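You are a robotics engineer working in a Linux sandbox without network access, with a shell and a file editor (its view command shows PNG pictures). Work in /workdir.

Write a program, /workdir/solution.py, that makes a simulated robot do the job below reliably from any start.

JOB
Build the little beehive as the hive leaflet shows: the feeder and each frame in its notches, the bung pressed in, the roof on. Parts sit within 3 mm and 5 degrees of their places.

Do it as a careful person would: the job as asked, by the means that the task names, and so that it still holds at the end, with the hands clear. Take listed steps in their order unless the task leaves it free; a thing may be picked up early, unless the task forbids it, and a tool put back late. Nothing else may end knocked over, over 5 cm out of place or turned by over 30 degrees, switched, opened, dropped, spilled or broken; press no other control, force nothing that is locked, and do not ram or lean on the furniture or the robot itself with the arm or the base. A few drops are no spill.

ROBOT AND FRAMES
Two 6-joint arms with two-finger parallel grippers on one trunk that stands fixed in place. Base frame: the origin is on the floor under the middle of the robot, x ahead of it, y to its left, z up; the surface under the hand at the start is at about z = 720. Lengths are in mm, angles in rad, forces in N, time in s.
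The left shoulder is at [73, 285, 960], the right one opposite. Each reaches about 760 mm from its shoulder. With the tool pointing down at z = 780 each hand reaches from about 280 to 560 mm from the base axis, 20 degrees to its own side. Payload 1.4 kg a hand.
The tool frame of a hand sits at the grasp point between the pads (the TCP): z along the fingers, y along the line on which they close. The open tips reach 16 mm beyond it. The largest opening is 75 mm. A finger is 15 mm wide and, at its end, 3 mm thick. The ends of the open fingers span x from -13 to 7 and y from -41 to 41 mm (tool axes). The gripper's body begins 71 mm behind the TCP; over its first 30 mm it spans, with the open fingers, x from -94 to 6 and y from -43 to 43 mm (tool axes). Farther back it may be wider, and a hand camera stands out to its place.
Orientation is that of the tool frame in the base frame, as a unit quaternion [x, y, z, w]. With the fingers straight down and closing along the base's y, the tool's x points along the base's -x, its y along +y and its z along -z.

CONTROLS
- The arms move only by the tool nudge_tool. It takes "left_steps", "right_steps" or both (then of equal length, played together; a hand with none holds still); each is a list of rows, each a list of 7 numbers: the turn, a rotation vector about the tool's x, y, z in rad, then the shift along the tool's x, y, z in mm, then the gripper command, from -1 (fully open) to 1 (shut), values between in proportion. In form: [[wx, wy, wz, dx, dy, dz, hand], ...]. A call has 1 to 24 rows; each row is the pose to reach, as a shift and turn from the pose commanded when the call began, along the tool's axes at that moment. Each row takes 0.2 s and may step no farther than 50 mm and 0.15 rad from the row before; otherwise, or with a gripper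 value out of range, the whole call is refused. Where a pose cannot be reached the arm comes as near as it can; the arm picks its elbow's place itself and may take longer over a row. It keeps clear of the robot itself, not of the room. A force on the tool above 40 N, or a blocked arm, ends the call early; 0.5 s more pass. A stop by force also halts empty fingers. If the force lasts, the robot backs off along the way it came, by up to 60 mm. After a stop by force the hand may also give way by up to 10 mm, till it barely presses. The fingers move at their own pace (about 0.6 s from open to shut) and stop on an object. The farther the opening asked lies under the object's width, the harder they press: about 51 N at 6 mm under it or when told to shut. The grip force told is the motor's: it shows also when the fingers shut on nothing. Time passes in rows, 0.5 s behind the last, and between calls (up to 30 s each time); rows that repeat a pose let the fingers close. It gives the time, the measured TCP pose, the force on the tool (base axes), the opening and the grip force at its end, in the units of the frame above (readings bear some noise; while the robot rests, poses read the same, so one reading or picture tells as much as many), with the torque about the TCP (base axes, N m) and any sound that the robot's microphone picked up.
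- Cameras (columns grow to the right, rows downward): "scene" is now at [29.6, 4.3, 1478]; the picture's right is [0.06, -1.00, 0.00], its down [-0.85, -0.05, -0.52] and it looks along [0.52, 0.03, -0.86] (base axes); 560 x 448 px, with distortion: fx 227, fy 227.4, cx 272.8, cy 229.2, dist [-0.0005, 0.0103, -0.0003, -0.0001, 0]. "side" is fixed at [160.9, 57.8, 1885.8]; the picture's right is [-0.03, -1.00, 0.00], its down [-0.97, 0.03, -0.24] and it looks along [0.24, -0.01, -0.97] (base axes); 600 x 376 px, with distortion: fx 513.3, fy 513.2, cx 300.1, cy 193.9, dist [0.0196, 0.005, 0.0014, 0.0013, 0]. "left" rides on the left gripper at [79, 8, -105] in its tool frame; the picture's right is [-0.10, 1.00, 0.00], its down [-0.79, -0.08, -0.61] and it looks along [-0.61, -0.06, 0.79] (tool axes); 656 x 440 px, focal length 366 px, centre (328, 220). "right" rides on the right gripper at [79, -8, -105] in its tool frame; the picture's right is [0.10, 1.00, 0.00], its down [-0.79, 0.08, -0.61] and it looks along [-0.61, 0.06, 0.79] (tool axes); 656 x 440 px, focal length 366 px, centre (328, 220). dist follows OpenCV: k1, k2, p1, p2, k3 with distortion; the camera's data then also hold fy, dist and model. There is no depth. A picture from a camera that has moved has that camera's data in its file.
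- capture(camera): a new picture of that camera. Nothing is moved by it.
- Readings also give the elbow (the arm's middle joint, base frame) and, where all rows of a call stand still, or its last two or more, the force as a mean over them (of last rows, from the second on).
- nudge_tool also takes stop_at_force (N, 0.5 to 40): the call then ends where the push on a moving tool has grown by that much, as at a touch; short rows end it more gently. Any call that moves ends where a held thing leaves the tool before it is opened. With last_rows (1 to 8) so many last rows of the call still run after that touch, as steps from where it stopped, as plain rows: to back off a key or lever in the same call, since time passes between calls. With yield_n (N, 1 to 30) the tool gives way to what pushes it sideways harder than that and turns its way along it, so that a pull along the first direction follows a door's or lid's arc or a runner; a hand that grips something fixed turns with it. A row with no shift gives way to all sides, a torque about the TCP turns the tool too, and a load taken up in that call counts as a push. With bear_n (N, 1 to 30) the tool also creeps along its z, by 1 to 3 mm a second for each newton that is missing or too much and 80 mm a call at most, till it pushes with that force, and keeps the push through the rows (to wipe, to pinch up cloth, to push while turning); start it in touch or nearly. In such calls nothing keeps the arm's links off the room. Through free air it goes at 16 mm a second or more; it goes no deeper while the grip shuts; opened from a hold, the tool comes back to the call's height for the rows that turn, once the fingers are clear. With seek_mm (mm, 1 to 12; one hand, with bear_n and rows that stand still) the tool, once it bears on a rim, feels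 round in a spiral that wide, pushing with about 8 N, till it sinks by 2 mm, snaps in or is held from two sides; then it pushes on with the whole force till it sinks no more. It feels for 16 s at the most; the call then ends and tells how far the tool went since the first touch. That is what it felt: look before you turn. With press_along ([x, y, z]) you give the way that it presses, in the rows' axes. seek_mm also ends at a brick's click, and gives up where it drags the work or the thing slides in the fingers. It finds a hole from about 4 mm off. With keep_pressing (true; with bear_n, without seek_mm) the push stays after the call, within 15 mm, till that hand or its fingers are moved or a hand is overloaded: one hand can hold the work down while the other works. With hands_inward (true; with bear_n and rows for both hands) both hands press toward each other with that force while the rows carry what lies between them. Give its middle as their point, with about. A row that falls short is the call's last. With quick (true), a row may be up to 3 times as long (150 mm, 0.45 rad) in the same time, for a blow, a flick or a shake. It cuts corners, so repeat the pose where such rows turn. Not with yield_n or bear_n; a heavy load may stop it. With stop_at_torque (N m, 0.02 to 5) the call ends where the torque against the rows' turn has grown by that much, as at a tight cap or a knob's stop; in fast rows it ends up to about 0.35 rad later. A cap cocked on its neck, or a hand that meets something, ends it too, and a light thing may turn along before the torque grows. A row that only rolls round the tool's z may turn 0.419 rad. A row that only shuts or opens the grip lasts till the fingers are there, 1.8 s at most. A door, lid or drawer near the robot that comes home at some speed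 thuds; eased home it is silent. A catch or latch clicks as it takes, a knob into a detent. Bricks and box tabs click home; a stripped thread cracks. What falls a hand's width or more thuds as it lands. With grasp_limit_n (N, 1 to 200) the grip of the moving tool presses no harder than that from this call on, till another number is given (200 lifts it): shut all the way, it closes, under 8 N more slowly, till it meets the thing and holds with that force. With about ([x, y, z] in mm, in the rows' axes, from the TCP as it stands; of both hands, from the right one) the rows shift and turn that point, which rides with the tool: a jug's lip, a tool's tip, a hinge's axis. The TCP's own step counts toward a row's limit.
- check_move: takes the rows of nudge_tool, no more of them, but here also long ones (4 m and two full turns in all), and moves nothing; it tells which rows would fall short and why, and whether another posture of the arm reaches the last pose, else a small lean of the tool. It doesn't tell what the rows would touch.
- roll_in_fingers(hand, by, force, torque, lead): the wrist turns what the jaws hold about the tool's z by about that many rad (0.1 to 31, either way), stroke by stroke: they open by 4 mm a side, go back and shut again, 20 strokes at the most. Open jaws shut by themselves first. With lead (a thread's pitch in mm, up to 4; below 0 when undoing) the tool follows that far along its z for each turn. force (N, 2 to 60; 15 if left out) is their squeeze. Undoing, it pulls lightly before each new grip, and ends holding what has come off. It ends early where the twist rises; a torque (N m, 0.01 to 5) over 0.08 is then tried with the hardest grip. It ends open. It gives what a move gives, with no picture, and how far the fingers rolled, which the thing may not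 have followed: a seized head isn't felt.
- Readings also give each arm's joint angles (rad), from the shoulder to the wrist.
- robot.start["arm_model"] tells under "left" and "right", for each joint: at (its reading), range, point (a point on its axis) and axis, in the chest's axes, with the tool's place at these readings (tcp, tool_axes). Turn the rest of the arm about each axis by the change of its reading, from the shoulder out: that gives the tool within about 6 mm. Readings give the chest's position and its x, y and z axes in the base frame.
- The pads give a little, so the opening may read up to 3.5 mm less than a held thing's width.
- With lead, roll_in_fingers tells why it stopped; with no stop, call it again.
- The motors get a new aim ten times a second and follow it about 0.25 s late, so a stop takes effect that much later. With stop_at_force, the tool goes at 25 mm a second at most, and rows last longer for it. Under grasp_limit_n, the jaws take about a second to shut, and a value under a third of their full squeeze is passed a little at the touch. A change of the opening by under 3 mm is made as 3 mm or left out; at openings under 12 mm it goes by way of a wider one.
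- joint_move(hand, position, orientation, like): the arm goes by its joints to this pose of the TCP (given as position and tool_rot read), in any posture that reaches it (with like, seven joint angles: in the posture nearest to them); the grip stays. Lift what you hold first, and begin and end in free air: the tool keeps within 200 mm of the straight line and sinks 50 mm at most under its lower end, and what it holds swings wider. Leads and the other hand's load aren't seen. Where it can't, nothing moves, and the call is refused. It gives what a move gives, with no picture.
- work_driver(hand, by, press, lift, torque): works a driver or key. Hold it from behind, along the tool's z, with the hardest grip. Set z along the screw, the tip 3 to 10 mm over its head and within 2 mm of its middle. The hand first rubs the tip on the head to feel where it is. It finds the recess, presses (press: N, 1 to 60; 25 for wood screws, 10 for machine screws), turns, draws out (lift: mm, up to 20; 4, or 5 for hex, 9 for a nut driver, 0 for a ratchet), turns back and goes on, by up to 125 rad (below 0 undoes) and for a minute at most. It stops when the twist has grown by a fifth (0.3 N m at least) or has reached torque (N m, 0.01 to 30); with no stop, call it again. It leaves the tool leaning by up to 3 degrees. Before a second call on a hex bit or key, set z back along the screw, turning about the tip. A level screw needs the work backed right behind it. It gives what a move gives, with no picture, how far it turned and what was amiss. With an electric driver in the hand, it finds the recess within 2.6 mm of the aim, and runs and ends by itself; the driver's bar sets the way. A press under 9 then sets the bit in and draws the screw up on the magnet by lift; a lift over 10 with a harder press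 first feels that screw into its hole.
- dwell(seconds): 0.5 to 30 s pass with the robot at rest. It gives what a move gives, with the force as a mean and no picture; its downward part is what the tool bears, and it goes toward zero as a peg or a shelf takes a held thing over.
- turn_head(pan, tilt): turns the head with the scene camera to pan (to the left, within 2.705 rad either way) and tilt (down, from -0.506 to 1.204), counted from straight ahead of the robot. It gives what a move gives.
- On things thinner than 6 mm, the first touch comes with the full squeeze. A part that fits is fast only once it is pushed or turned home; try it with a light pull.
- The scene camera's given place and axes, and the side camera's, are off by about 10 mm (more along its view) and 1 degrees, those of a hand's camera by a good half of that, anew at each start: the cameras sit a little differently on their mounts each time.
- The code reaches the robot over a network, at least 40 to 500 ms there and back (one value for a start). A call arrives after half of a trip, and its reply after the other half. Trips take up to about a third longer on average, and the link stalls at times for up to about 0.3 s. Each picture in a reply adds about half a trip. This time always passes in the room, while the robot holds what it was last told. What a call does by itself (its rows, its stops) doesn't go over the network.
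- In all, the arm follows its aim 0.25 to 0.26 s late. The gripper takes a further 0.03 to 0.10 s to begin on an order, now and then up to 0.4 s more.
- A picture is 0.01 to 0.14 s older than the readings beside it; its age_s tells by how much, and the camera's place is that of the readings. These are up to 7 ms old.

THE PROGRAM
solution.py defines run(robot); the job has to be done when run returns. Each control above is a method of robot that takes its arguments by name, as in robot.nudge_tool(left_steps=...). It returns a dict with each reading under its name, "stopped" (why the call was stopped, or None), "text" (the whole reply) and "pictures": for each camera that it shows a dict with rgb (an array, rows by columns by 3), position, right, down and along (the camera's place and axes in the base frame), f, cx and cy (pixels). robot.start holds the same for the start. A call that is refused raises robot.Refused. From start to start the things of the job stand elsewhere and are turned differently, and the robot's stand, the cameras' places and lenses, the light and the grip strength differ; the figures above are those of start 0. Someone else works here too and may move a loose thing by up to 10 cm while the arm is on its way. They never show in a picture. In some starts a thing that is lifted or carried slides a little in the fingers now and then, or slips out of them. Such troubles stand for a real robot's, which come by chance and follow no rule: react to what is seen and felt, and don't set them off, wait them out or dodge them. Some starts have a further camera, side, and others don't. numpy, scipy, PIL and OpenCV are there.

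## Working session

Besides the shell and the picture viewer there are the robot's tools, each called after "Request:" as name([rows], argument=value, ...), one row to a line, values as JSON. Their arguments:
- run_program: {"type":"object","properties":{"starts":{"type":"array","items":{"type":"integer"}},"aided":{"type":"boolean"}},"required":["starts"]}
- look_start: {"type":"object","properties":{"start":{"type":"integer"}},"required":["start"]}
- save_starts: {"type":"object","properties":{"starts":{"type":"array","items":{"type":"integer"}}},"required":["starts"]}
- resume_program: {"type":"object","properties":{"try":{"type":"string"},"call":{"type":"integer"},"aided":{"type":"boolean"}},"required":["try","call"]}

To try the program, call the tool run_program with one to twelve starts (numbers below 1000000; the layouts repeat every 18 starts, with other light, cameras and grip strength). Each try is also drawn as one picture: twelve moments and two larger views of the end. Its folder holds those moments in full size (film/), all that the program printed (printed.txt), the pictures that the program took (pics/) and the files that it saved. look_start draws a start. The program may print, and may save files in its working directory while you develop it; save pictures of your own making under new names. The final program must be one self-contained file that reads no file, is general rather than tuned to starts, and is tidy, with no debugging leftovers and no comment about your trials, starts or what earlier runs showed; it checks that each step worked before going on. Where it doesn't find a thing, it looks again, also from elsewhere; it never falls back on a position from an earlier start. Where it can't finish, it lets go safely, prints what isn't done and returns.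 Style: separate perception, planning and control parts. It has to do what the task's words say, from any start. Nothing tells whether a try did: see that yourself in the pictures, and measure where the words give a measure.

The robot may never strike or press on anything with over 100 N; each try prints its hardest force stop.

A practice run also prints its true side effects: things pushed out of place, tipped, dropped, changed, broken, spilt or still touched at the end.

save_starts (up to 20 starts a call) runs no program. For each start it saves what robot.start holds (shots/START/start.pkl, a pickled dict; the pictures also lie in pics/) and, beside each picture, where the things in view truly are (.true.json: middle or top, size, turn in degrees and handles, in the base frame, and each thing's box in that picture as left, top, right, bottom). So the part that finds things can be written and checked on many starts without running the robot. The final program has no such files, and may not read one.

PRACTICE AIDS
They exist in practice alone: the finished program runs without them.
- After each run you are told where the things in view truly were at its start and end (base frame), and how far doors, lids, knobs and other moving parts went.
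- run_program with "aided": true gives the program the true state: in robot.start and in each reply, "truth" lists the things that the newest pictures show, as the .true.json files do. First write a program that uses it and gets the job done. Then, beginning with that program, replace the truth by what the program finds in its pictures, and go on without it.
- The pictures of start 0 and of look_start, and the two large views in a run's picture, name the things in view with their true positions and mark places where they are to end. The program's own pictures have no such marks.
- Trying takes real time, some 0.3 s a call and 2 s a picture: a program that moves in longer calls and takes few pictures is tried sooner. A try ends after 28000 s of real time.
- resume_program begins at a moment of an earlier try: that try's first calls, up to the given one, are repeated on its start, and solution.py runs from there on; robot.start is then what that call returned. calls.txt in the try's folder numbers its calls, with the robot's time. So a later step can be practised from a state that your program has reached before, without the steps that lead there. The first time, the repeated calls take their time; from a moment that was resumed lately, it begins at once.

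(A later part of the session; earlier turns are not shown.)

```bash
cd /workdir && cat src/d_match.py src/e_world.py
```

```text
# ======================================================================================
# Perception I: fitting a body's edges to one picture
# ======================================================================================

BINS = 12
HOP = 1.5  # pixels by which a search for a better fit spreads
BLUR = 0.85  # width (pixels) that the edges of every picture are brought to


def evenly_sharp(rgb):
    """The picture, sharpened or softened to the usual blur. Its own blur shows in how much its edges mind more."""
    image = rgb.astype(np.float32)
    grey = np.log(image.mean(2) + 25)
    fine, coarse = (np.hypot(*np.gradient(g)) for g in (grey, cv2.GaussianBlur(grey, (0, 0), 1.5)))
    edges = (coarse > np.percentile(coarse, 98)) & (coarse > 0.9 * cv2.dilate(coarse, np.ones((3, 3))))
    ratio = np.median(fine[edges] / coarse[edges]) if edges.any() else 2.0
    excess = min(1.5 ** 2 / max(ratio ** 2 - 1, 0.1) - BLUR ** 2, 1.0)
    if excess < 0:
        return cv2.GaussianBlur(image, (0, 0), np.sqrt(-excess) + 0.05)
    return np.maximum(image + excess / 1.1 ** 2 * (image - cv2.GaussianBlur(image, (0, 0), 1.1)), 0)


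class Picture:
    """A camera picture, its lens, and maps of the nearest edge of each direction."""

    def __init__(self, data):
        self.rgb = data["rgb"]
        self.size = np.array(self.rgb.shape[1::-1])
        self.f = float(data["f"])
        self.centre = np.array([data["cx"], data["cy"]]) - 0.5
        self.lens = np.zeros(4)
        axes = np.array([data["right"], data["down"], data["along"]]).T
        self.told_pose = pose(data["position"], Rotation.from_matrix(axes).as_matrix())
        self.log = np.log(evenly_sharp(self.rgb) + 25)
        self._maps = None

    def project(self, points):
        """Pixels of points; the lens's errors are its scale, its centre and its radial bend."""
        ray = points[..., :2] / np.maximum(points[..., 2:], 1.0)
        spread = np.minimum(ray[..., :1] ** 2 + ray[..., 1:] ** 2, 2.0)
        return ray * (self.f * (1 + self.lens[0] + self.lens[3] * spread)) + (self.centre + self.lens[1:3])

    def inside(self, pixels, border=3):
        return ((pixels > border) & (pixels < self.size - 1 - border)).all(-1)

    def index(self, pixels):
        column = np.clip(pixels[..., 0] + 0.5, 0, self.size[0] - 1).astype(np.int32)
        return np.clip(pixels[..., 1] + 0.5, 0, self.size[1] - 1).astype(np.int32), column

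    @property
    def maps(self):
        """Per direction and pixel: the way (x, y) to the nearest edge, and its strength."""
        if self._maps is None:
            y, x = np.mgrid[-5:6, -5:6]
            normals = [(np.cos(a), np.sin(a)) for a in np.arange(BINS) * np.pi / BINS]
            slopes = []
            for nx, ny in normals:
                across, along = x * nx + y * ny, y * nx - x * ny
                kernel = across * np.exp(-across ** 2 / 1.1 - along ** 2 / 9.0)
                slope = cv2.filter2D(self.log, -1, (kernel / (kernel * across).sum()).astype(np.float32))
                slopes.append(np.sqrt(np.einsum("ijk,ijk->ij", slope, slope)))
            strongest = np.max(slopes, axis=0)
            self.faint = float(np.clip(2.0 * np.percentile(strongest[::4, ::4], 25), 0.02, 0.06))
            grid = np.dstack(np.meshgrid(*map(np.arange, self.size))).astype(np.float32)
            self._maps = np.zeros((BINS, *strongest.shape, 3), np.float16)
            for out, slope, (nx, ny) in zip(self._maps, slopes, normals):
                before, after = (cv2.warpAffine(slope, np.float32([[1, 0, s * nx], [0, 1, s * ny]]), tuple(self.size),
                                                borderMode=cv2.BORDER_REPLICATE) for s in (1, -1))
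                edge = (slope > before) & (slope >= after) & (slope > 0.88 * strongest) & (slope > 0.8 * self.faint)
                edge[0, 0] = True
                _, label = cv2.distanceTransformWithLabels((~edge).astype(np.uint8), cv2.DIST_L2, 5,
                                                           labelType=cv2.DIST_LABEL_PIXEL)
                a, b, c = before[edge], slope[edge], after[edge]
                offset = np.clip(0.5 * (a - c) / np.minimum(a - 2 * b + c, -1e-9), -0.5, 0.5)
                table = np.c_[grid[edge] + offset[:, None] * [nx, ny], b * b / (b * b + self.faint ** 2)]
                nearest = table.astype(np.float32)[label - 1]
                nearest[..., :2] -= grid
                out[:] = nearest
        return self._maps

    def nearest_edge(self, pixels, bins):
        rows, columns = self.index(pixels)
        found = self.maps[bins, rows, columns].astype(float)
        return found[..., :2] + np.stack([columns, rows], -1) - pixels, found[..., 2]

    def edge_offsets(self, pixels, normals, sigma):
        """Sub-pixel way along each normal to the edges near by, with a weight and a match score."""
        reach = np.ceil(3 * sigma + 1)
        steps = np.arange(-reach - 0.5, reach + 0.51, 0.5)
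        line = pixels[:, None] + steps[:, None] * normals[:, None]
        tangents = normals[:, None, ::-1] * [-1, 1]
        profile = sum(cv2.remap(self.log, (line + k * tangents).astype(np.float32), None, cv2.INTER_LINEAR,
                                borderMode=cv2.BORDER_REPLICATE) for k in range(-2, 3)) / 5
        slope = np.linalg.norm(profile[:, 2:] - profile[:, :-2], axis=2)
        a, b, c = slope[:, :-2], slope[:, 1:-1], slope[:, 2:]
        way = steps[2:-2] + np.clip(0.25 * (a - c) / np.minimum(a - 2 * b + c, -1e-9), -0.5, 0.5)
        weight = ((b > a) & (b >= c)) * b * b / (b * b + self.faint ** 2) * np.exp(-way ** 2 / (2 * sigma ** 2))
        total = weight.sum(1)
        return (weight * way).sum(1) / (total + 1e-9), total / (total + 0.25), weight.max(1)


def direction_bins(normals):
    return np.round(np.arctan2(normals[..., 1], normals[..., 0]) * BINS / np.pi).astype(int) % BINS


def unscreened(points, keep, screens):
    """Strikes from `keep` those points (given in the camera) that the screens hide."""
    for screen, S, grow in screens:
        back = inverse(S)
        if keep.any():
            keep[keep] = ~screen.hides(apply(back, points[keep]), back[:3, 3], grow, start=2.5)
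    return keep


class Outline:
    """The edge points of a body that a picture should show, about evenly spread over it."""

    def __init__(self, picture, body, T, screens=(), spacing=4.0):
        index = body.visible(inverse(T)[:3, 3])
        points = apply(T, body.points[index])
        pixels = picture.project(points)
        step = picture.project(points + body.along[index] @ T[:3, :3].T) - pixels
        length = np.linalg.norm(step, axis=1)
        keep = (points[:, 2] > 20) & picture.inside(pixels)
        keep &= (index * 0.618034) % 1 < length * body.spacing / spacing
        keep = unscreened(points, keep, screens)
        self.index = index[keep]
        self.points = body.points[self.index]
        self.pixels, self.lengths = pixels[keep], length[keep] * body.spacing
        self.normals = unit(step[keep])[:, ::-1] * [-1, 1]
        self.picture = picture

    def __len__(self):
        return len(self.index)

    def jacobian(self, T):
        """Pixels, and their motion along the normals per twist of the body and per error of the lens."""
        p, n, f = apply(T, self.points), self.normals, self.picture.f
        ray = p[:, :2] / p[:, 2:]
        outward = (n * ray).sum(1)
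        a = np.c_[n, -outward] * (f / p[:, 2:]) @ T[:3, :3]
        return self.picture.project(p), np.c_[a, np.cross(self.points, a),
                                              f * outward, n, f * outward * (ray ** 2).sum(1)]


class Match:
    """A fitted pose in the camera, what the picture alone tells of it, how well it fits, and (as a covariance)
    how far off other poses lie that fit about as well."""

    def __init__(self, T, information=None, pull=None, score=0.0, count=0, merit=-np.inf):
        self.T, self.information, self.pull = T, information, pull
        self.score, self.count, self.merit = score, count, merit
        self.rivalry = np.zeros((6, 6))


def scatter_fit(picture, outline, T, covariance):
    """Twists of T that fit best, found by running many starts to their nearest edges at once."""
    J = outline.jacobian(T)[1][:, :6]
    root = np.linalg.cholesky(covariance)
    spreads = np.linalg.svd(J @ root, compute_uv=False) / np.sqrt(len(J))
    starts = int(np.clip(40 * np.prod(np.maximum(spreads / 3, 1)), 60, 800))
    twists = np.random.default_rng(0).normal(size=(starts, 6)) @ root.T * 1.2
    twists[0] = 0
    prior, bins = np.linalg.inv(covariance), direction_bins(outline.normals)
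    pairs = (J[:, :, None] * J[:, None]).reshape(-1, 36)
    widest = np.clip(0.6 * np.linalg.norm(spreads), 1.5, 8)
    for step, sigma in enumerate(np.r_[widest, np.geomspace(widest, 1.3, 9), 1.1]):
        poses = np.tile(np.eye(4), (len(twists), 1, 1))
        poses[:, :3, :3], poses[:, :3, 3] = Rotation.from_rotvec(twists[:, 3:]).as_matrix(), twists[:, :3]
        pixels = picture.project(apply(T @ poses, outline.points))
        way, strength = picture.nearest_edge(pixels, bins)
        error = (way * outline.normals).sum(-1)
        weight = strength * np.exp(-(error ** 2 + 0.2 * (way ** 2).sum(-1)) / (2.4 * sigma ** 2))
        weight *= picture.inside(pixels, 0)
        merit = 0.3 * weight.sum(1) - 0.5 * np.einsum("ki,ij,kj->k", twists, prior, twists)
        noise = 8 * sigma
        H = (weight @ pairs).reshape(-1, 6, 6) / noise + prior
        twists = twists + 1.3 * np.linalg.solve(H, ((weight * error) @ J / noise - twists @ prior)[..., None])[..., 0]
        if step in (3, 5, 7):
            twists = twists[np.argsort(-merit)[:max(8, len(twists) // 2)]]
    best = []
    for twist in twists[np.argsort(-merit)]:
        if len(best) < 3 and all(np.sqrt(np.mean((J @ (twist - other)) ** 2)) > 1.0 for other in best):
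            best.append(twist)
    return best


def polish_fit(picture, body, T, expected, covariance, screens):
    """Sub-pixel fit from T on, held near the expected pose by its covariance."""
    prior = np.linalg.inv(covariance)
    for step, sigma in enumerate((2.0, 1.5, 1.2, 1.0, 1.0, 0.8, 0.8)):
        if step in (0, 3):
            outline = Outline(picture, body, T, screens)
            if len(outline) < 8:
                return Match(T)
        pixels, J = outline.jacobian(T)
        error, weight, score = picture.edge_offsets(pixels, outline.normals, sigma)
        hits = np.bincount(body.edge[outline.index], weight)[body.edge[outline.index]]
        weight = weight / (0.5 + 0.12 * hits)
        information, pull = J.T @ (J * weight[:, None]), J.T @ (weight * error)
        off = to_twist(inverse(expected) @ T)
        match = Match(T, information, pull, score.mean(), len(outline),
                      0.3 * (score - 0.3).sum() - 0.5 * off @ prior @ off)
        T = T @ from_twist(1.2 * np.linalg.solve(information[:6, :6] + prior, pull[:6] - prior @ off))
    return match


def fit_body(picture, body, T, covariance, screens=()):
    """Best fit of the body near the pose T (in the camera), whose twist has this covariance.

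    Close parallel edges make for false fits next to the true one, so the search hops on from the best so far."""
    fits, best, scatter = [], Match(T), covariance
    for _ in range(3):
        outline = Outline(picture, body, best.T, screens)
        if len(outline) > 300:
            outline = Outline(picture, body, best.T, screens, spacing=4.0 * len(outline) / 260)
        if len(outline) < 8:
            break
        J = outline.jacobian(best.T)[1][:, :6]
        if fits:
            scatter = np.linalg.inv(np.linalg.inv(covariance) / 2 + J.T @ J / len(J) / HOP ** 2)
        fits += [polish_fit(picture, body, best.T @ from_twist(twist), T, covariance, screens)
                 for twist in scatter_fit(picture, outline, best.T, scatter)
                 if not fits or np.sqrt(np.mean((J @ twist) ** 2)) > 0.7]
        before, best = best, max(fits, key=lambda match: match.merit)
        if not best.count or best.merit < before.merit + 0.5 or best.score > 0.87:
            break
    if best.count:
        odds = np.exp([(match.merit - best.merit) / (1.5 + 0.006 * best.count) for match in fits])
        twists = np.array([to_twist(inverse(best.T) @ match.T) for match in fits])
        best.rivalry = twists.T @ (twists * odds[:, None]) / odds.sum()
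    return best
# ======================================================================================
# Perception II: one Kalman filter over the arms' errors and the places of all parts
# ======================================================================================

SLOP = np.radians(0.12)
FLEX = np.array([0, 0.001, 0.001, 0.008, 0.018, 0.008])
STRAIN = np.diag(np.radians([0.2, 0.2, 0.2, 0.7, 1.0, 0.7]) ** 2)


def spread(mm, degrees):
    """Covariance of a twist; each of the two may be one number or three."""
    return np.diag(np.r_[np.broadcast_to(mm, 3), np.radians(np.broadcast_to(degrees, 3))] ** 2.0)


def doubt_about(centre, mm, degrees):
    """Covariance of a part that may have shifted, and turned about a point or pose given in its own axes."""
    A = adjoint(centre if centre.ndim == 2 else pose(centre))
    return A @ spread(mm, degrees) @ A.T


ARM_ERRORS = {"offset": np.diag(np.radians([1.5, 1.5, 2, 2, 2, 2]) ** 2),
              "flex": np.diag([0, 0.002, 0.002, 0.009, 0.009, 0.012]) ** 2,
              "slop": np.eye(6) * SLOP ** 2,
              "strain": np.zeros((6, 6)),
              "base": spread(7, 0.7),
              "mount": spread(4.5, 0.7),
              "lens": np.diag([0.003, 2.5, 2.5, 0.008]) ** 2}


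def chain(a, b):
    """Product of two poses, each with the Jacobian of its twist."""
    return a[0] @ b[0], adjoint(inverse(b[0])) @ a[1] + b[1]


def seen_from(a, b):
    return chain((inverse(a[0]), -adjoint(a[0]) @ a[1]), b)


class World:
    """What is believed of the arms and parts. A part's pose is kept in the axes of the hand or part that holds it."""

    def __init__(self):
        self.value, self.rows, self.P = {}, {}, np.zeros((0, 0))
        self.holder, self.reading, self.width = {}, {}, {}
        self.load = {hand: () for hand in SIDE}
        self.surveyed = False
        for hand in SIDE:
            for key, covariance in ARM_ERRORS.items():
                usual = {"base": shoulder(hand), "mount": CAMERA_MOUNT[hand], "flex": FLEX}
                self._set((hand, key), usual.get(key, np.zeros(len(covariance))), covariance)

    def _set(self, key, value, covariance, J=None):
        """Gives a key a new value: a function of the state so far (J), plus fresh uncertainty."""
        size = len(covariance)
        J = np.zeros((size, len(self.P))) if J is None else J
        if key not in self.rows:
            self.rows[key] = slice(len(self.P), len(self.P) + size)
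            self.P, J = np.pad(self.P, (0, size)), np.pad(J, ((0, 0), (0, size)))
        rows, cross = self.rows[key], J @ self.P
        self.P[rows], self.P[:, rows] = cross, cross.T
        self.P[rows, rows] = cross @ J.T + covariance
        self.value[key] = value

    def _own(self, key):
        return self.value[key], np.eye(len(self.P))[self.rows[key]]

    # ---- the arms

    def read(self, hand, tool):
        """Takes in the tool pose that the motors tell."""
        q = joint_angles(shoulder(hand), tool)
        kept = np.exp(-np.sum((q - self.reading.get(hand, q)) ** 2) / 0.6 ** 2)
        slop, J = self._own((hand, "slop"))
        self._set((hand, "slop"), kept * slop, (1 - kept ** 2) * ARM_ERRORS["slop"], kept * J)
        self.reading[hand] = q

    def strain(self, hand, touching):
        """While a hand presses on something, its joints bend further by an unknown amount."""
        self._set((hand, "strain"), np.zeros(6), STRAIN * touching)

    def held(self, hand):
        return next((name for name, holder in self.holder.items() if holder == hand), None)

    def bear(self, hand, weight):
        """Notes how much weight (kg) bears on a hand at the middle of its part."""
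        name = self.held(hand)
        self.load[hand] = (weight, apply(self.value[name], part_of(name).body.middle)) if name else ()

    def _torques(self, hand, q):
        return gravity_torques(link_poses(shoulder(hand), q), *self.load[hand])

    def bias(self, hand, q):
        """How far the true joint angles lie from those read."""
        return (self.value[hand, "offset"] + self.value[hand, "slop"] + self.value[hand, "strain"]
                + self.value[hand, "flex"] * self._torques(hand, q))

    def links(self, hand):
        return link_poses(self.value[hand, "base"], self.posture(hand))

    def tool(self, hand):
        base, J = self._own((hand, "base"))
        links = self.links(hand)
        back = inverse(links[-1])
        J = adjoint(back @ base) @ J
        turns = np.array([adjoint(back @ link)[:, 3 + axis] for link, axis in zip(links, JOINT_AXES)]).T
        for key in ("offset", "slop", "strain"):
            J[:, self.rows[hand, key]] = turns
        J[:, self.rows[hand, "flex"]] = turns * self._torques(hand, self.reading[hand])
        return links[-1], J

    def camera(self, hand):
        return chain(self.tool(hand), self._own((hand, "mount")))

    def reading_for(self, hand, posture):
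        """The joint angles that the motors will tell when the arm truly has this posture."""
        return posture - self.bias(hand, posture - self.value[hand, "offset"])

    # ---- the parts

    def frame(self, name):
        """Pose and Jacobian of a part, or of a hand's tool."""
        if name in SIDE:
            return self.tool(name)
        holder = self.holder[name]
        return chain(self.frame(holder), self._own(name)) if holder else self._own(name)

    def pose(self, name):
        if name in SIDE:
            return self.links(name)[-1]
        return self.pose(self.holder[name]) @ self.value[name] if self.holder[name] else self.value[name]

    def posture(self, hand):
        return self.reading[hand] + self.bias(hand, self.reading[hand])

    def put(self, name, T, covariance, on=None, holder=None):
        """Believes a part to have the pose T, in the room or relative to another frame."""
        place = (T, np.zeros((6, len(self.P))))
        place = chain(self.frame(on), place) if on else place
        place = seen_from(self.frame(holder), place) if holder else place
        self._set(name, place[0], covariance, place[1])
        self.holder[name] = holder

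    def hand_to(self, name, holder, covariance):
        self.put(name, pose(), covariance, on=name, holder=holder)

    def root(self, name):
        """The part at the bottom of the pile that this one belongs to."""
        holder = self.holder[name]
        return name if holder is None or holder in SIDE else self.root(holder)

    def pile(self, name):
        """A part and all that it carries."""
        return [name] + [above for other, holder in self.holder.items() if holder == name for above in self.pile(other)]

    def doubt(self, key, covariance):
        self.P[self.rows[key], self.rows[key]] += covariance

    def forget(self, name):
        self.holder.pop(name, None)

    def relative(self, a, b):
        """Pose of b in a, and its covariance."""
        T, J = seen_from(self.frame(a), self.frame(b))
        return T, J @ self.P @ J.T

    def in_camera(self, hand, name, doubts=()):
        """Pose of a part in a camera, and its covariance with some further doubts (keys with covariances)."""
        T, J = seen_from(self.camera(hand), self.frame(name))
        more = sum(J[:, self.rows[key]] @ covariance @ J[:, self.rows[key]].T for key, covariance in doubts)
        return T, J @ self.P @ J.T + more + spread(0.2, 0.05)

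    # ---- measurements

    def _update(self, measure, information, pull):
        """Iterated update; measure() gives the measurement's offset from the belief, and its Jacobian."""
        prior, step = dict(self.value), np.zeros(len(self.P))
        for _ in range(3):
            offset, H = measure()
            gain = self.P @ H.T @ np.linalg.inv(np.eye(len(H)) + information @ H @ self.P @ H.T)
            step = gain @ (pull + information @ (offset + H @ step))
            for key, value in prior.items():
                change = step[self.rows[key]]
                self.value[key] = value @ from_twist(change) if value.ndim == 2 else value + change
        self.P = self.P - gain @ information @ H @ self.P
        self.P = (self.P + self.P.T) / 2

    def take_match(self, hand, name, match, lens):
        """Learns from a fit in a picture; the worse it fits, the less it is trusted."""
        def measure():
            T, J = seen_from(self.camera(hand), self.frame(name))
            now, lens_J = self._own((hand, "lens"))
            return np.r_[to_twist(inverse(T) @ match.T), lens - now], np.vstack([J, lens_J])

        noise = np.pad(spread(0.15, 0.05) + match.rivalry, (0, 4))
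        soften = np.linalg.inv(np.eye(10) * np.exp(12 * max(0.85 - match.score, 0)) + match.information @ noise)
        self._update(measure, soften @ match.information, soften @ match.pull)

    def take_fact(self, a, b, T, covariance):
        """Learns that b has the pose T in a."""
        def measure():
            now, J = seen_from(self.frame(a), self.frame(b))
            return to_twist(inverse(now) @ T), J

        self._update(measure, np.linalg.inv(covariance), np.zeros(6))
```

```bash
cd /workdir && cat src/f_search.py src/g_space.py
```

```text
# ======================================================================================
# Perception III: searching pictures for a part that may lie anywhere
# ======================================================================================

CELL = 3.0


def colour_map(picture, material):
    """How well each pixel's hue suits a material, judged against the wood that fills most of the picture."""
    log = cv2.GaussianBlur(np.log(picture.rgb.astype(np.float32) + 6), (0, 0), 1.2)
    red, yellow = log[..., 0] - log[..., 1], log[..., 1] - log[..., 2]
    wooden = (red > 0.15) & (yellow > 0.25) & (picture.rgb[..., 0] > 70)
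    if wooden.sum() > 500:
        red, yellow = red - np.median(red[wooden]), yellow - np.median(yellow[wooden])
    else:
        red, yellow = red - 0.35, yellow - 0.5
    lead = {"paint": -red - 0.25, "metal": np.minimum(-yellow - 0.08, red + 0.45), "comb": yellow - 0.25}[material]
    return (0.5 + 0.5 * np.tanh(lead / 0.1)) * (picture.rgb.max(2) > 25)


class View:
    """A picture with its camera's pose and the arms that stood in its way; some parts may be left out of account."""

    def __init__(self, world, hand, picture, without=()):
        self.world, self.hand, self.picture, self.without = world, hand, picture, without
        self.camera, J = world.camera(hand)
        if "floor" in world.holder and "floor" not in without:
            J = seen_from(world.frame("floor"), (self.camera, J))[1]
        self.back, self.doubt = inverse(self.camera), J @ world.P @ J.T + spread(1.0, 0.15)
        self.arms = [(body, self.back @ T, 2.0) for body, T in arm_bodies(world, hand)[:1]]
        self.arms += [(body, self.back @ T, 6.0) for body, T in arm_bodies(world, OTHER[hand])]
        self.eye = self.camera[:3, 3]
        self.colour = functools.lru_cache(maxsize=None)(functools.partial(colour_map, picture))

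    def screens(self, name):
        """All that may hide a part: bodies, their poses in the camera, and how far to keep from their outlines."""
        return self.arms + [(part_of(other).body, self.back @ self.world.pose(other), 0.3)
                            for other in self.world.holder if other not in (name, *self.without)]

    def shows(self, points, name=None):
        """Which points in the room are in the picture and not hidden."""
        seen = apply(self.back, points)
        return unscreened(seen, (seen[:, 2] > 20) & self.picture.inside(self.picture.project(seen), 15), self.screens(name))

    def colours(self, name, T):
        """How well each of a part's coloured faces that are in sight shows its colour."""
        part = part_of(name)
        points = np.reshape([point for point, _ in part.patches], (-1, 3))
        seen = apply(T, points)
        pixels = self.picture.project(seen)
        shown = unscreened(seen, (seen[:, 2] > 20) & self.picture.inside(pixels), self.screens(name))
        shown &= ~part.body.hides(points, inverse(T)[:3, 3])
        rows, columns = self.picture.index(pixels)
        return [self.colour(part.patches[k][1])[rows[k], columns[k]] for k in np.flatnonzero(shown)]

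    def evidence(self, name):
        """Per direction and pixel, how much nearer an edge of no other known thing is than usual; and where arms are."""
        near = (m[..., 2] * np.exp(-(m[..., 0] ** 2 + m[..., 1] ** 2) / 12.0) for m in map(np.float32, self.picture.maps))
        evidence = np.array([n - 0.6 * cv2.blur(n, (25, 25)) for n in near])
        covered = np.zeros(evidence.shape[1:], np.uint8)
        for body, S, _ in self.screens(name):
            if body.spacing:
                outline = Outline(self.picture, body, S, spacing=0.1)
                for (u, v), (a, b), number in zip(outline.pixels, outline.normals, direction_bins(outline.normals)):
                    cv2.line(evidence[number], (int(u + 3 * b), int(v - 3 * a)), (int(u - 3 * b), int(v + 3 * a)), 0, 5)
            else:
                for corners in (apply(S, solid.corners) for solid in body.solids):
                    if (corners[:, 2] > 5).any():
                        hull = cv2.convexHull(np.clip(self.picture.project(corners), -3000, 3000).astype(np.int32))
                        cv2.fillConvexPoly(covered, hull, 1)
        return evidence, cv2.dilate(covered, np.ones((7, 7), np.uint8)) > 0


def top_features(part, rest):
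    """Edge points (with their directions) and colour patches that show from above when the part lies so."""
    body = part.body
    eyes = [apply(inverse(rest), np.array([400.0 * a, 400.0 * b, 1000])) for a in BOTH for b in BOTH]
    votes = sum(np.bincount(body.visible(eye), minlength=len(body.points)) for eye in eyes)
    index = np.flatnonzero(votes >= 3)
    index = index[np.argsort((index * 0.618034) % 1)[:110]]
    patches = [(apply(rest, point), material) for point, material in part.patches
               if not any(body.hides(point[None], eye)[0] for eye in eyes)]
    return apply(rest, body.points[index]), body.along[index] @ rest[:3, :3].T, patches


def kept(method):
    """Keeps a method's results in its object."""
    def wrapper(self, *arguments):
        if (method, arguments) not in self.kept:
            self.kept[method, arguments] = method(self, *arguments)
        return self.kept[method, arguments]

    return wrapper


class Sweep:
    """Tries a part at every turn and every place between two corners, in several views at once."""

    def __init__(self, views, name, low, high):
        self.views, self.part = views, part_of(name)
        self.evidence = [view.evidence(name) for view in views]
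        self.border = int(self.part.body.radius / CELL) + 2
        self.xs, self.ys = (np.arange(low[k] - self.border * CELL, high[k] + self.border * CELL, CELL) for k in (0, 1))
        self.ground = np.dstack([*np.meshgrid(self.xs, self.ys, indexing="ij"), np.zeros((len(self.xs), len(self.ys)))])
        self.kept = {}

    @kept
    def level(self, z):
        """For each view: rays to the places at a height, their pixels, and which of them show."""
        out = []
        for view, (_, covered) in zip(self.views, self.evidence):
            seen = apply(view.back, self.ground + z * UP).astype(np.float32)
            pixels = view.picture.project(seen)
            index = tuple(map(np.int16, view.picture.index(pixels)))
            shown = (seen[..., 2] > 20) & view.picture.inside(pixels) & ~covered[index]
            out.append((seen[..., :2] / np.maximum(seen[..., 2:], 1), index, shown))
        return out

    def pooled(self, z, values):
        shown = [shown for _, _, shown in self.level(z)]
        return ((sum(v * s for v, s in zip(values, shown)) + 0.05) / (sum(shown) + 0.5)).astype(np.float32)

    @kept
    def edges(self, z, heading, slope):
        values = []
        for view, (evidence, _), (ray, index, _) in zip(self.views, self.evidence, self.level(z)):
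            way = view.back[:3, :3] @ (turn("z", heading) @ turn("y", -slope))[:3, 0]
            values.append(evidence[(direction_bins((way[:2] - ray * way[2])[..., ::-1] * [-1, 1]), *index)])
        return self.pooled(z, values)

    @kept
    def colours(self, z, material):
        return self.pooled(z, [view.colour(material)[index] for view, (_, index, _) in zip(self.views, self.level(z))])

    def window(self, layer, point):
        i, j = (self.border + np.round(point[:2] / CELL)).astype(int)
        return layer[i:i + len(self.xs) - 2 * self.border, j:j + len(self.ys) - 2 * self.border]

    def best(self, rest, count):
        """The best poses of the part, lying so, each with its score."""
        rest = pose(-apply(rest, self.part.body.middle) * [1, 1, 0]) @ rest
        points, along, patches = top_features(self.part, rest)
        turns = len(self.part.alike) if rest[2, 2] ** 2 > 0.99 else 1
        yaws = np.arange(0, 360 / turns, min(15, 1.3 * np.degrees(1 / self.border)))
        scores = []
        for R in (turn("z", yaw)[:3, :3] for yaw in yaws):
            score = 0
            for point, way in zip(points @ R.T, along @ R.T):
                heading, slope = np.round(np.degrees([np.arctan2(way[1], way[0]), np.arcsin(np.clip(way[2], -1, 1))]) / 15)
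                slope *= -1 if heading % 24 >= 12 else 1
                score += self.window(self.edges(5 * round(point[2] / 5), 15 * (heading % 12), 15 * slope), point)
            score /= len(points)
            for point, material in patches:
                score += 0.3 / len(patches) * self.window(self.colours(10 * round(point[2] / 10), material), R @ point)
            scores.append(score)
        best, which = np.max(scores, 0), np.argmax(scores, 0)
        peaks = np.argwhere(best >= cv2.dilate(best, np.ones((7, 7), np.uint8)))
        return [(best[i, j], shift(self.xs[self.border + i], self.ys[self.border + j]) @ turn("z", yaws[which[i, j]]) @ rest)
                for i, j in peaks[np.argsort(-best[tuple(peaks.T)])[:count]]]


def lying_doubt(part, T, mm=3.0, degrees=2.5):
    """Covariance of a part that was found lying at about T: it may stand on a board or lean on its edge."""
    level = inverse(T) @ pose(apply(T, part.body.middle))
    return doubt_about(level, (mm, mm, min(5.0, 2.5 * part.wobble)), (part.wobble, part.wobble, degrees))


class Sighting:
    """A guess of a part's pose, fitted to one view after the other and rated by them all."""

    def __init__(self, name, T, covariance):
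        self.name, self.T, self.covariance = name, T, covariance
        self.hits, self.count, self.colours, self.match = 0.0, 0, [], None

    def add(self, view):
        A = adjoint(inverse(self.T) @ view.camera)
        slip = A @ view.doubt @ A.T
        T = view.back @ self.T
        if not self.count:
            slip = self._less_lateral(slip, T)
        self.match = match = fit_body(view.picture, part_of(self.name).body, T, self.covariance + slip, view.screens(self.name))
        if match.count:
            told = match.information[:6, :6]
            gain = self.covariance @ np.linalg.inv(np.eye(6) + told @ (self.covariance + slip))
            if match.score > 0.45:
                self.T = self.T @ from_twist(gain @ (match.pull[:6] + told @ to_twist(inverse(T) @ match.T)))
                self.covariance = self.covariance - 0.85 * gain @ told @ self.covariance
            outline = Outline(view.picture, part_of(self.name).body, match.T, view.screens(self.name), spacing=0.1)
            share = np.minimum(outline.lengths / 4, 1)
            self.hits += share @ view.picture.edge_offsets(outline.pixels, outline.normals, 0.9)[2]
            self.count += share.sum()
            self.colours += view.colours(self.name, match.T)
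        return self

    def _less_lateral(self, slip, T):
        """A guess made from a picture lies about right across that picture, wherever its camera truly was."""
        middle = part_of(self.name).body.middle
        ray = unit(middle - inverse(T)[:3, 3])
        H = np.vstack([skew(ray) @ np.c_[np.eye(3), -skew(middle)] / 3.0, np.r_[0, 0, 0, self.T[2, :3]] / 0.03])
        return slip - slip @ H.T @ np.linalg.solve(H @ slip @ H.T + np.eye(4), H @ slip)

    @property
    def rating(self):
        """How well the part fits, from 0 to about 1."""
        return (self.hits + 0.3 * 25) / (self.count + 25) + 0.25 * (sum(self.colours) + 1.2) / (len(self.colours) + 2) - 0.15

    @property
    def weight(self):
        """How much speaks for the guess, all told."""
        return (self.rating - 0.45) * (self.count + 25)

    def differs(self, other):
        part = part_of(self.name)
        apart = np.linalg.norm(apply(self.T, part.body.middle) - apply(other.T, part.body.middle))
        return apart > 20 or min(gap(self.T, other.T @ T)[1] for T in part.alike) > 30


def is_taken(world, name, T):
    """Whether another known thing fills the room that this one would take at T."""
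    body = part_of(name).body
    return (distances(apply(T, body.box_middles), scenery(world, [name]), 1.0) < -2).mean() > 0.4


def search(views, name, rests, low, high, guesses=(), fits=6):
    """Sightings of a part that suit the views, the best first."""
    part, sweep = part_of(name), Sweep(views, name, low, high)
    found = sorted((entry for rest in rests for entry in sweep.best(rest, fits)), key=lambda entry: -entry[0])
    guesses = [*guesses, *[T for _, T in found if not is_taken(views[0].world, name, T)][:fits]]

    def sight(T):
        sighting = Sighting(name, T, lying_doubt(part, T))
        for view in sorted(views, key=lambda v: -len(Outline(v.picture, part.body, v.back @ T, v.arms))):
            sighting.add(view)
        return sighting

    sightings = sorted(map(sight, guesses), key=lambda sighting: -sighting.weight)
    sightings += [sight(best.T @ T) for best in sightings[:1] for T in part.lookalikes]
    sightings = [s for s in sightings if apply(s.T, part.body.corners)[:, 2].min() > TABLE - 9]
    return sorted(sightings, key=lambda sighting: -sighting.weight)
# ======================================================================================
# Planning I: free space and routes through it
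# ======================================================================================

# The robot's plate, mast and shoulders, with the room that it keeps round them.
TRUNK = Body([block((-100, 157), (-417, 417), (0, 880)), block((-100, 75), (-75, 75), (0, 1600)),
              *[block((-10, 122), span(238, 362, s), (0, 985)) for s in BOTH]], 0)
TABLE_TOP = Body([block((0, 2000), (-2000, 2000), (0, TABLE))], 0)
# What stands round the hive's floor, in the floor's axes: the leaflet behind it and the shelf to the right.
SURROUNDINGS = Body([*[block((168 + 0.25 * z, 380), (-215, 215), (z, z + 55)) for z in range(0, 275, 55)],
                     block((-700, 700), (-1200, -652), (-700, 1200))], 0)
# Room that the arms keep out of till they have seen what is there.
UNSEEN = Body([block((150, 2000), (-2000, 2000), (0, 850)), block((560, 2000), (-280, 280), (0, 1000)),
               block((-500, 2000), (-2000, -640), (0, 2000))], 0)
TRAVEL_GAP = 18.0


def arm_bodies(world, hand, posture=None):
    links = world.links(hand) if posture is None else link_poses(world.value[hand, "base"], posture)
    return [(gripper_body(round(world.width[hand])), links[-1])] + [(body, links[k]) for k, body in LINK_BODIES]


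def scenery(world, without=()):
    """Bodies and their poses: what stands round the hive, and all parts but those named."""
    bodies = [(part_of(name).body, world.pose(name)) for name in world.holder if name not in without]
    return bodies + ([(SURROUNDINGS, world.pose("floor"))] if "floor" in world.holder else [])


def obstacles(world, without=()):
    room = [TRUNK, TABLE_TOP] + ([] if world.surveyed else [UNSEEN])
    return [(body, pose()) for body in room] + scenery(world, without)


def distances(points, bodies, limit):
    """Distance of points (any shape) from the nearest body, no more than limit."""
    flat = points.reshape(-1, 3)
    out = np.broadcast_to(limit, points.shape[:-1]).astype(float).ravel()
    low, high = flat.min(0) - out.max(), flat.max(0) + out.max()
    for body, T in bodies:
        middle, half = apply(T, body.middle), np.abs(T[:3, :3]) @ (body.high - body.middle)
        if (middle + half > low).all() and (middle - half < high).all():
            out = body.distance(apply(inverse(T), flat), out)
    return out.reshape(points.shape[:-1])


class Space:
    """Where one arm may be, among the given bodies and with the given load (a part and its pose in the tool)."""

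    def __init__(self, world, hand, bodies, load=None):
        self.hand, self.bodies, self.load = hand, bodies, load
        self.base, self.bias = world.value[hand, "base"], world.bias(hand, world.reading[hand])

    @classmethod
    def now(cls, world, hand):
        name = world.held(hand)
        bodies = obstacles(world, world.pile(name) if name else ()) + arm_bodies(world, OTHER[hand])
        return cls(world, hand, bodies, name and (part_of(name), world.value[name]))

    def solve(self, tools):
        """Postures for tool poses, and how far (rad) they stay from the joints' limits."""
        q = joint_angles(self.base, tools)
        return q, np.where(q[..., 2] > 0.3, joint_margin(q - self.bias), -1.0)

    def tool(self, q):
        return link_poses(self.base, q)[..., -1, :, :]

    def clearance(self, q, width, limit=30.0):
        """For each of several postures, the least gap that the arm and its load leave."""
        balls = arm_balls(round(width))
        links = link_poses(self.base, q)
        points = np.concatenate([apply(links[:, k], balls[balls[:, 0] == k, 1:4]) for k in (1, 2, 3, 6)], 1)
        radii = balls[:, 4] + 2.0 * (balls[:, 4] > 0)
        gaps = (distances(points, self.bodies, radii + limit) - radii).min(1)
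        if self.load:
            part, grip = self.load
            poses, arm = links[:, -1] @ grip, balls[:, 0] < 6
            own = distances(apply(inverse(poses), points[:, arm]), [(part.body, pose())], radii[arm] + limit) - radii[arm]
            gaps = np.min([gaps, own.min(1), distances(apply(poses, part.skin), self.bodies, limit).min(1)], 0)
        return gaps

    def sweep(self, a, b, step=12.0):
        """Postures from a to b, about `step` mm apart."""
        return np.linspace(a, b, 2 + int(travel(a, b) / step))

    def route(self, start, goal, width):
        """Postures to pass through from start to goal, or None. Near its ends a route may run close to things."""
        ends = np.array([start, goal])
        tools, end_gaps = self.tool(ends), self.clearance(ends, width)
        ways = [shift(z=up) @ T @ shift(z=-back) for T in tools for up, back in
                ((25, 0), (60, 0), (120, 0), (200, 0), (0, 30), (0, 80), (70, 70), (160, 90))]
        ways += [shift(x, y, 0) @ T for T in tools for x, y in ((-60, 0), (0, 50), (0, -50))]
        between, margin = self.solve(np.array(ways))
        high = [(heading, lean, 1.75, 1.1, 0, 0) for heading in (-0.9, -0.4, 0, 0.4, 0.9) for lean in (-0.5, 0.05)]
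        middles = [(start + goal) / 2 + [0, -lift, 0, 0, 0, 0] for lift in (0.2, 0.45, 0.7)]
        middles += [end + [0, -lift, 0, 0, 0, 0] for end in ends for lift in (0.3, 0.6)]
        nodes = np.vstack([ends, between[margin > 0.03], high, middles])
        nodes = nodes[(joint_margin(nodes - self.bias) > 0.03) | (np.arange(len(nodes)) < 2)]

        def free(postures):
            away = travel(postures[:, None], ends)
            needed = np.minimum(TRAVEL_GAP, (end_gaps - 1.5 + 0.12 * np.maximum(away - 25, 0)).min(1))
            return self.clearance(postures, width) >= needed

        nodes = nodes[free(nodes)]
        lengths = travel(nodes[:, None], nodes) + 40
        tried = np.zeros(lengths.shape, bool)
        for _ in range(150):
            before = dijkstra(lengths, indices=0, return_predecessors=True)[1]
            if before[1] < 0:
                break
            path = [1]
            while path[0]:
                path.insert(0, before[path[0]])
            for a, b in zip(path, path[1:]):
                if not tried[a, b] and not free(self.sweep(nodes[a], nodes[b], 16.0)).all():
                    lengths[a, b] = lengths[b, a] = np.inf
                    break
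                tried[a, b] = tried[b, a] = True
            else:
                return nodes[path]
        return None


def travel(a, b):
    """About how far (mm) the hand moves between two postures."""
    return np.linalg.norm((a - b) * [450, 450, 350, 220, 190, 110], axis=-1)


def parking(world, hand, others=()):
    """A posture that keeps an arm out of the way, also of these postures of the other arm."""
    postures = np.array([(SIDE[hand] * heading, lean, elbow, wrist, 0, 0) for heading in (0, 0.5, 1.0)
                         for lean, elbow, wrist in ((-0.5, 1.75, 1.3), (-0.3, 1.15, 1.4))])
    bodies = obstacles(world, world.holder) + [body for q in others for body in arm_bodies(world, OTHER[hand], q)]
    return postures[Space(world, hand, bodies).clearance(postures, OPEN_WIDTH, 70.0).argmax()]
```

```bash
cd /workdir && cat src/h_moves.py src/i_views.py
```

```text
# ======================================================================================
# Planning II: which hand takes a part how, and where it changes its grip on the way
# ======================================================================================

APPROACH = 55.0
YAWS = [turn("z", yaw) for yaw in range(0, 360, 30)]


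def offset_of(name, A, B):
    """How far the corners of a part lie apart in two poses, at most."""
    part = part_of(name)
    corners = apply(A, part.body.corners)
    return min(np.linalg.norm(corners - apply(B @ T, part.body.corners), axis=1).max() for T in part.alike)


def misfit(world, name):
    """How far a part's middle lies beside its place, and how far its corners lie above it."""
    seat, part = SEATS[name], part_of(name)
    T = inverse(world.pose(seat.base) @ seat.place) @ world.pose(name)
    T = min((T @ alike for alike in part.alike), key=lambda T: abs(yaw_of(T)))
    return (np.linalg.norm((apply(T, part.body.middle) - part.body.middle)[:2]),
            (apply(T, part.body.corners) - part.body.corners)[:, 2].max())


def free_height(part, T, bodies):
    """How far a part must rise from T to be clear of the things round it."""
    heights = np.arange(20.0, 140.0, 5.0)
    gaps = distances(apply(T, part.skin) + heights[:, None, None] * UP, bodies, 12.0).min(1)
    return heights[np.argmax(gaps >= min(gaps.max(), 12.0) - 0.5)]


def handover_poses(part):
    """Poses of a part in free air, where both hands can reach it."""
    faces = [turn("x", a) for a in (0, 90, 180, 270)] + [turn("y", a) for a in (90, 270)]
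    return [shift(400, 0, 1030) @ turn("z", yaw) @ turn("x", tilt) @ face @ pose(-part.body.middle)
            for yaw in range(0, 360, 30) for tilt in (0, 30, -30) for face in faces]


def free_places(world, name, rests):
    """Poses in which a part, lying in one of the given ways, has room on the table or on the left board."""
    part, bodies, floor = part_of(name), obstacles(world, world.pile(name)), world.pose("floor")
    spots = [shift(x, y, BOARD - TABLE) for x in (-130, -70, 0) for y in (320, 390)]
    if part.body.radius < 100:
        spots += [shift(x, y) for x in (-170, -110, 0) for y in (-500, -430, -170, -80, 80, 170)]
    poses = [floor @ spot @ yaw @ rest for spot in spots for yaw in YAWS for rest in rests]
    return [T for T in poses if distances(apply(shift(z=16) @ T, part.skin), bodies, 15.0).min() > 14]


def resting_poses(world, name):
    """Where a part can be set down upright, to be taken anew."""
    if name == "crown":
        return [world.pose("box") @ shift(z=BOX_HEIGHT) @ yaw for yaw in YAWS]
    return [] if name == "slide" else free_places(world, name, part_of(name).rests[:1])


@functools.lru_cache(maxsize=None)
def pair_cost(giving, taking):
    """Cost of one hand joining the other on a part; infinite where they would touch."""
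    balls = arm_balls(round(taking.opening))
    balls = balls[balls[:, 0] == 6]
    bodies = [gripper_body(round(giving.opening)), gripper_body(round(giving.width))]
    bodies += [body for link, body in LINK_BODIES if link == 6]
    poses = [inverse(giving.T @ shift(z=-a)) @ taking.T @ shift(z=-b) for a, b in ((0, 0), (0, 20), (0, 50), (20, 0), (50, 0))]
    gaps = distances(apply(np.array(poses), balls[:, 1:4]), [(body, pose()) for body in bodies], balls[:, 4] + 20)
    least = (gaps - balls[:, 4]).min()
    return np.inf if least < 6 else (20 - least) / 14


class Stop:
    """A pose of a part on its way, where a hand takes it or lets it go, and the pose near it that is clear of all."""

    def __init__(self, T, clear=None, in_air=False):
        self.T, self.clear, self.in_air = T, T if in_air else clear, in_air


Leg = collections.namedtuple("Leg", "hand grasp start end")


class Itinerary:
    """Finds the cheapest way to bring a part to one of several goals; the first grasp may come askew.

    Costs are first reckoned from reach alone. Clearance is only checked for the way that looks
    best, over and over, until that way proves free."""

    def __init__(self, world, name, goals, askew=0, shunned=()):
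        self.world, self.name, self.part, self.askew = world, name, part_of(name), askew
        self.holder = world.holder[name] if world.holder[name] in SIDE else None
        self.grasps = list(self.part.grasps)
        self.least_margin, self.least_gap = (0.0, 0.0) if self.holder else (0.06, 1.2)
        if self.holder:
            width = world.width[self.holder]
            near = min(self.grasps, key=lambda g: abs(g.width - width) + gap(g.T, inverse(world.value[name]))[0])
            self.grasps.append(Grasp(inverse(world.value[name]), near.width, near.opening, 0.0))
        self.bodies = obstacles(world, world.pile(name))
        self.stops, self.costs, self.checked = [], {hand: [] for hand in SIDE}, set()
        self.add([Stop(world.pose(name) @ turn("z", askew)), *goals])
        self.goals = np.arange(1, len(self.stops))
        self.pairs = np.zeros((len(self.grasps),) * 2)
        for hand, failed in shunned:
            apart = np.array([gap(failed.T, grasp.T) for grasp in self.grasps])
            self.costs[hand] += 1.5 * np.exp(-((apart / 20) ** 2).sum(1))

    def add(self, stops):
        tools = np.array([stop.T for stop in stops])[:, None] @ np.array([grasp.T for grasp in self.grasps])
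        for hand in SIDE:
            space = Space(self.world, hand, ())
            q, margin = space.solve(tools)
            margin = np.minimum(margin, space.solve(tools @ shift(z=-APPROACH))[1])
            cost = 4 * np.maximum(0.3 - margin, 0) + 0.1 * q[..., 4] ** 2 + 0.03 * q[..., 5] ** 2
            cost = np.where(margin > self.least_margin, cost + 0.5 * np.array([g.cost for g in self.grasps]), np.inf)
            self.costs[hand] = np.vstack([*self.costs[hand], *cost])
        self.stops += stops

    def check(self, s, hand, g):
        """Works out the true cost of a grasp at a stop, and of the next cheapest ones there too."""
        stop, costs = self.stops[s], self.costs[hand][s]
        if stop.clear is None:
            stop.clear = shift(z=free_height(self.part, stop.T, self.bodies)) @ stop.T
        askew = 0 if s else self.askew
        around = Space(self.world, hand, self.bodies)
        itself = Space(self.world, hand, [(self.part.body, stop.T @ turn("z", -askew))] * (self.name != "bung"))
        for k in [g, *[k for k in np.argsort(costs) if (s, hand, k) not in self.checked and k != g][:5]]:
            self.checked.add((s, hand, k))
            if np.isfinite(costs[k]):
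                grasp = self.grasps[k].turned(askew)
                T = stop.T @ grasp.T
                coming = itself.solve(np.array([T @ shift(z=-d) for d in (0, 10, 22, 36, APPROACH)]))[0]
                rising, margin = around.solve(np.array([blend(stop.T, stop.clear, t) for t in (0.3, 0.6, 1)]) @ grasp.T)
                own = itself.clearance(coming, grasp.opening, 4.0).min()
                other = min(around.clearance(coming, grasp.opening, 7.0).min(), around.clearance(rising, grasp.width, 7.0).min())
                free = min(own, other) > self.least_gap and margin.min() > self.least_margin
                costs[k] += 0.2 * (4 - own) + 0.04 * (7 - other) ** 2 + 2 * max(0.2 - margin.min(), 0) if free else np.inf

    def arms_meet(self, s, giver, g, taker, k):
        stop, width = self.stops[s], self.grasps[k].opening
        space = Space(self.world, giver, ())
        links = link_poses(space.base, space.solve(stop.T @ self.grasps[g].T)[0])
        space = Space(self.world, taker, [(body, links[link]) for link, body in LINK_BODIES])
        tools = np.array([stop.T @ self.grasps[k].T @ shift(z=-d) for d in (0, APPROACH)])
        return space.clearance(space.solve(tools)[0], width).min() < 12

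    def cheapest(self, changes):
        """The best way with so many changes of grip, as legs: (hand, grasp, stop it is brought to)."""
        in_air = np.array([stop.in_air for stop in self.stops])
        usable = np.arange(len(self.stops)) > self.goals[-1]
        ways = {hand: [(self.costs[hand][s, g], [(hand, g, s)])
                       for g, s in enumerate(self.goals[self.costs[hand][self.goals].argmin(0)])] for hand in SIDE}
        for _ in range(changes):
            longer = {hand: [(np.inf, [])] * len(self.grasps) for hand in SIDE}
            for giver, taker in itertools.product(SIDE, SIDE):
                taking = self.costs[taker] + [cost for cost, _ in ways[taker]]
                stops = np.flatnonzero(usable & (~in_air | (giver != taker)) & np.isfinite(taking.min(1) + self.costs[giver].min(1)))
                grips = np.flatnonzero(np.isfinite(taking[stops]).any(0))
                if len(stops):
                    total = (self.costs[giver][stops, :, None] + taking[np.ix_(stops, grips)][:, None]
                             + np.where(in_air[stops, None, None], self.pairs[:, grips], 0.5))
                    for g, options in enumerate(total.transpose(1, 0, 2)):
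                        s, k = np.unravel_index(options.argmin(), options.shape)
                        if options[s, k] < longer[giver][g][0]:
                            longer[giver][g] = (options[s, k], [(giver, g, stops[s])] + ways[taker][grips[k]][1])
            ways = longer
        if self.holder:
            return ways[self.holder][-1]
        return min(((cost + self.costs[hand][0, g], legs) for hand in SIDE for g, (cost, legs) in enumerate(ways[hand])),
                   key=lambda way: way[0])

    def proves_free(self, legs):
        starts = [None if self.holder else 0] + [s for _, _, s in legs]
        for (giver, g, s), (taker, k, _) in zip(legs, legs[1:]):
            if self.stops[s].in_air and ("pairs", g) not in self.checked:
                self.checked.add(("pairs", g))
                self.pairs[g] = [pair_cost(self.grasps[g], other) for other in self.grasps]
                return False
        unchecked = [(s, hand, g) for (hand, g, end), start in zip(legs, starts) for s in (start, end)
                     if s is not None and (s, hand, g) not in self.checked]
        for entry in unchecked:
            if entry not in self.checked:
                self.check(*entry)
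        for (giver, g, s), (taker, k, _) in zip(legs, legs[1:]):
            if not unchecked and self.stops[s].in_air and self.arms_meet(s, giver, g, taker, k):
                self.costs[taker][s, k] = np.inf
                return False
        return not unchecked

    def plan(self, most_changes=2):
        for changes in range(most_changes + 1):
            if changes == 1:
                self.add([Stop(T) for T in resting_poses(self.world, self.name)]
                         + [Stop(T, in_air=True) for T in handover_poses(self.part)])
            for _ in range(400):
                cost, legs = self.cheapest(changes)
                if not np.isfinite(cost):
                    break
                if self.proves_free(legs):
                    self.cost = cost
                    return [Leg(hand, self.grasps[g].turned(0 if k else self.askew), self.stops[start], self.stops[s])
                            for k, ((hand, g, s), start) in enumerate(zip(legs, [0] + [s for _, _, s in legs]))]
        return None


def plan_legs(world, name, shunned=()):
    """The legs of a part's way to its seat; None where there is no way."""
    seat = SEATS[name]
    place = world.pose(seat.base) @ seat.place
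    goals = [Stop(place @ T, place @ seat.hover @ T) for T in part_of(name).alike]
    turnable = name in ("crown", "roof") and world.holder[name] not in SIDE
    for askew in (0, 15, -15, 30, -30, 42, -42) if turnable else (0,):
        legs = Itinerary(world, name, goals, askew, shunned).plan()
        if legs:
            return legs
    return None


def plan_put_away(world, name):
    """The leg by which a held part is laid down on a free place: as it can rest, or else as it is held."""
    held = pose(rotation=world.pose(name)[:3, :3])
    for rests in (part_of(name).rests, [shift(z=-apply(held, part_of(name).body.corners)[:, 2].min()) @ held]):
        goals = [Stop(T) for T in free_places(world, name, rests)]
        legs = goals and Itinerary(world, name, goals).plan(0)
        if legs:
            return legs[0]
    return None
# ======================================================================================
# Planning III: where to look from
# ======================================================================================

FIELD, FIELD_CELL = np.array([0.84, 0.54]), 0.04


@functools.lru_cache(maxsize=None)
def free_field(hand):
    """Map of the directions in which a hand's camera sees past its open fingers."""
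    slopes = np.dstack(np.meshgrid(*[np.arange(-half, half, FIELD_CELL) for half in FIELD], indexing="ij"))
    rays = np.dstack([slopes + FIELD_CELL / 2, np.ones(slopes.shape[:2])])
    mount = CAMERA_MOUNT[hand]
    hidden = gripper_body(round(OPEN_WIDTH)).hides(apply(mount, 400 * rays.reshape(-1, 3)), mount[:3, 3], grow=3.0)
    return np.pad(~hidden.reshape(slopes.shape[:2]), 1)


def in_field(hand, cameras, points):
    """Which points lie in the free part of the picture, for one camera pose or many."""
    seen, field = apply(inverse(cameras), points), free_field(hand)
    cells = np.clip((seen[..., :2] / np.maximum(seen[..., 2:], 1) + FIELD) / FIELD_CELL + 1, 0, np.subtract(field.shape, 1))
    return field[cells[..., 0].astype(int), cells[..., 1].astype(int)]


def unblocked(world, hand, eye, points, subjects=()):
    """Which points neither the other arm nor any thing but the subjects hides from the eye."""
    hidden = np.zeros(len(points), bool)
    for body, T in scenery(world, subjects) + arm_bodies(world, OTHER[hand]):
        hidden |= body.hides(apply(inverse(T), points), apply(inverse(T), eye), start=2.5)
    return ~hidden


class Wish:
    """What a picture is to show: points with weights, seen from about so far and along about this direction,
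    though not along the earlier ones. The subjects are the parts that the points lie on; the arm is to avoid
    some bodies beside those that are there now."""

    def __init__(self, points, distance, direction, subjects=(), earlier=(), weights=None, avoid=()):
        self.points, self.distance, self.direction = points, distance, unit(np.array(direction, float))
        self.subjects, self.earlier, self.avoid = subjects, earlier, list(avoid)
        self.weights = np.full(len(points), 1 / len(points)) if weights is None else weights / weights.sum()
        self.middle = self.weights @ points

    @classmethod
    def of(cls, world, name, distance, direction, earlier=()):
        skin = part_of(name).skin
        return cls(apply(world.pose(name), skin[::1 + len(skin) // 60]), distance, direction, [name], earlier)


def viewpoint(world, hand, wish):
    """The posture whose picture suits the wish best; None if there is none."""
    space, mount = Space.now(world, hand), world.value[hand, "mount"]
    space.bodies += wish.avoid
    angles = np.array(list(itertools.product(range(-135, 136, 15), range(20, -71, -10), (0, -25, 25, -50, 50))))
    turns = np.tile(np.eye(4), (len(angles), 1, 1))
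    turns[:, :3, :3] = Rotation.from_euler("ZYX", angles, degrees=True).as_matrix()
    aims = list(itertools.product((1.0, 1.25, 1.55), (-0.3, -0.12)))
    tools = np.concatenate([pose(wish.middle) @ turns @ DOWN @ pose(-apply(mount, unit([0, slope, 1]) * wish.distance * k))
                            for k, slope in aims])
    farther = np.repeat([k for k, _ in aims], len(turns))
    q, margin = space.solve(tools)
    cameras, farther, q, margin = (a[margin > 0.08] for a in (tools @ mount, farther, q, margin))
    rays = unit(wish.middle - cameras[:, :3, 3])
    framed = in_field(hand, cameras, wish.points)
    cost = (4 * (1 - rays @ wish.direction) + 1.5 * (farther - 1) + 2 * np.maximum(0.3 - margin, 0)
            + 0.15 * q[:, 4] ** 2 + 0.1 * q[:, 5] ** 2 + 0.0003 * travel(q, world.posture(hand))
            + 5 * (~framed @ wish.weights))
    for other in wish.earlier:
        cost += 1.5 * np.exp((rays @ other - 1) / 0.06)
    order, best = np.argsort(cost)[:1200], (np.inf, None)
    for batch in np.array_split(order, 1 + len(order) // 40):
        if not len(batch) or cost[batch[0]] > best[0] - 0.3:
            break
        for k in batch[space.clearance(q[batch], world.width[hand]) > 26][:4]:
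            hidden = framed[k] & ~unblocked(world, hand, cameras[k, :3, 3], wish.points, wish.subjects)
            best = min(best, (cost[k] + 4 * (hidden @ wish.weights), q[k]), key=lambda option: option[0])
    return best[1]
```

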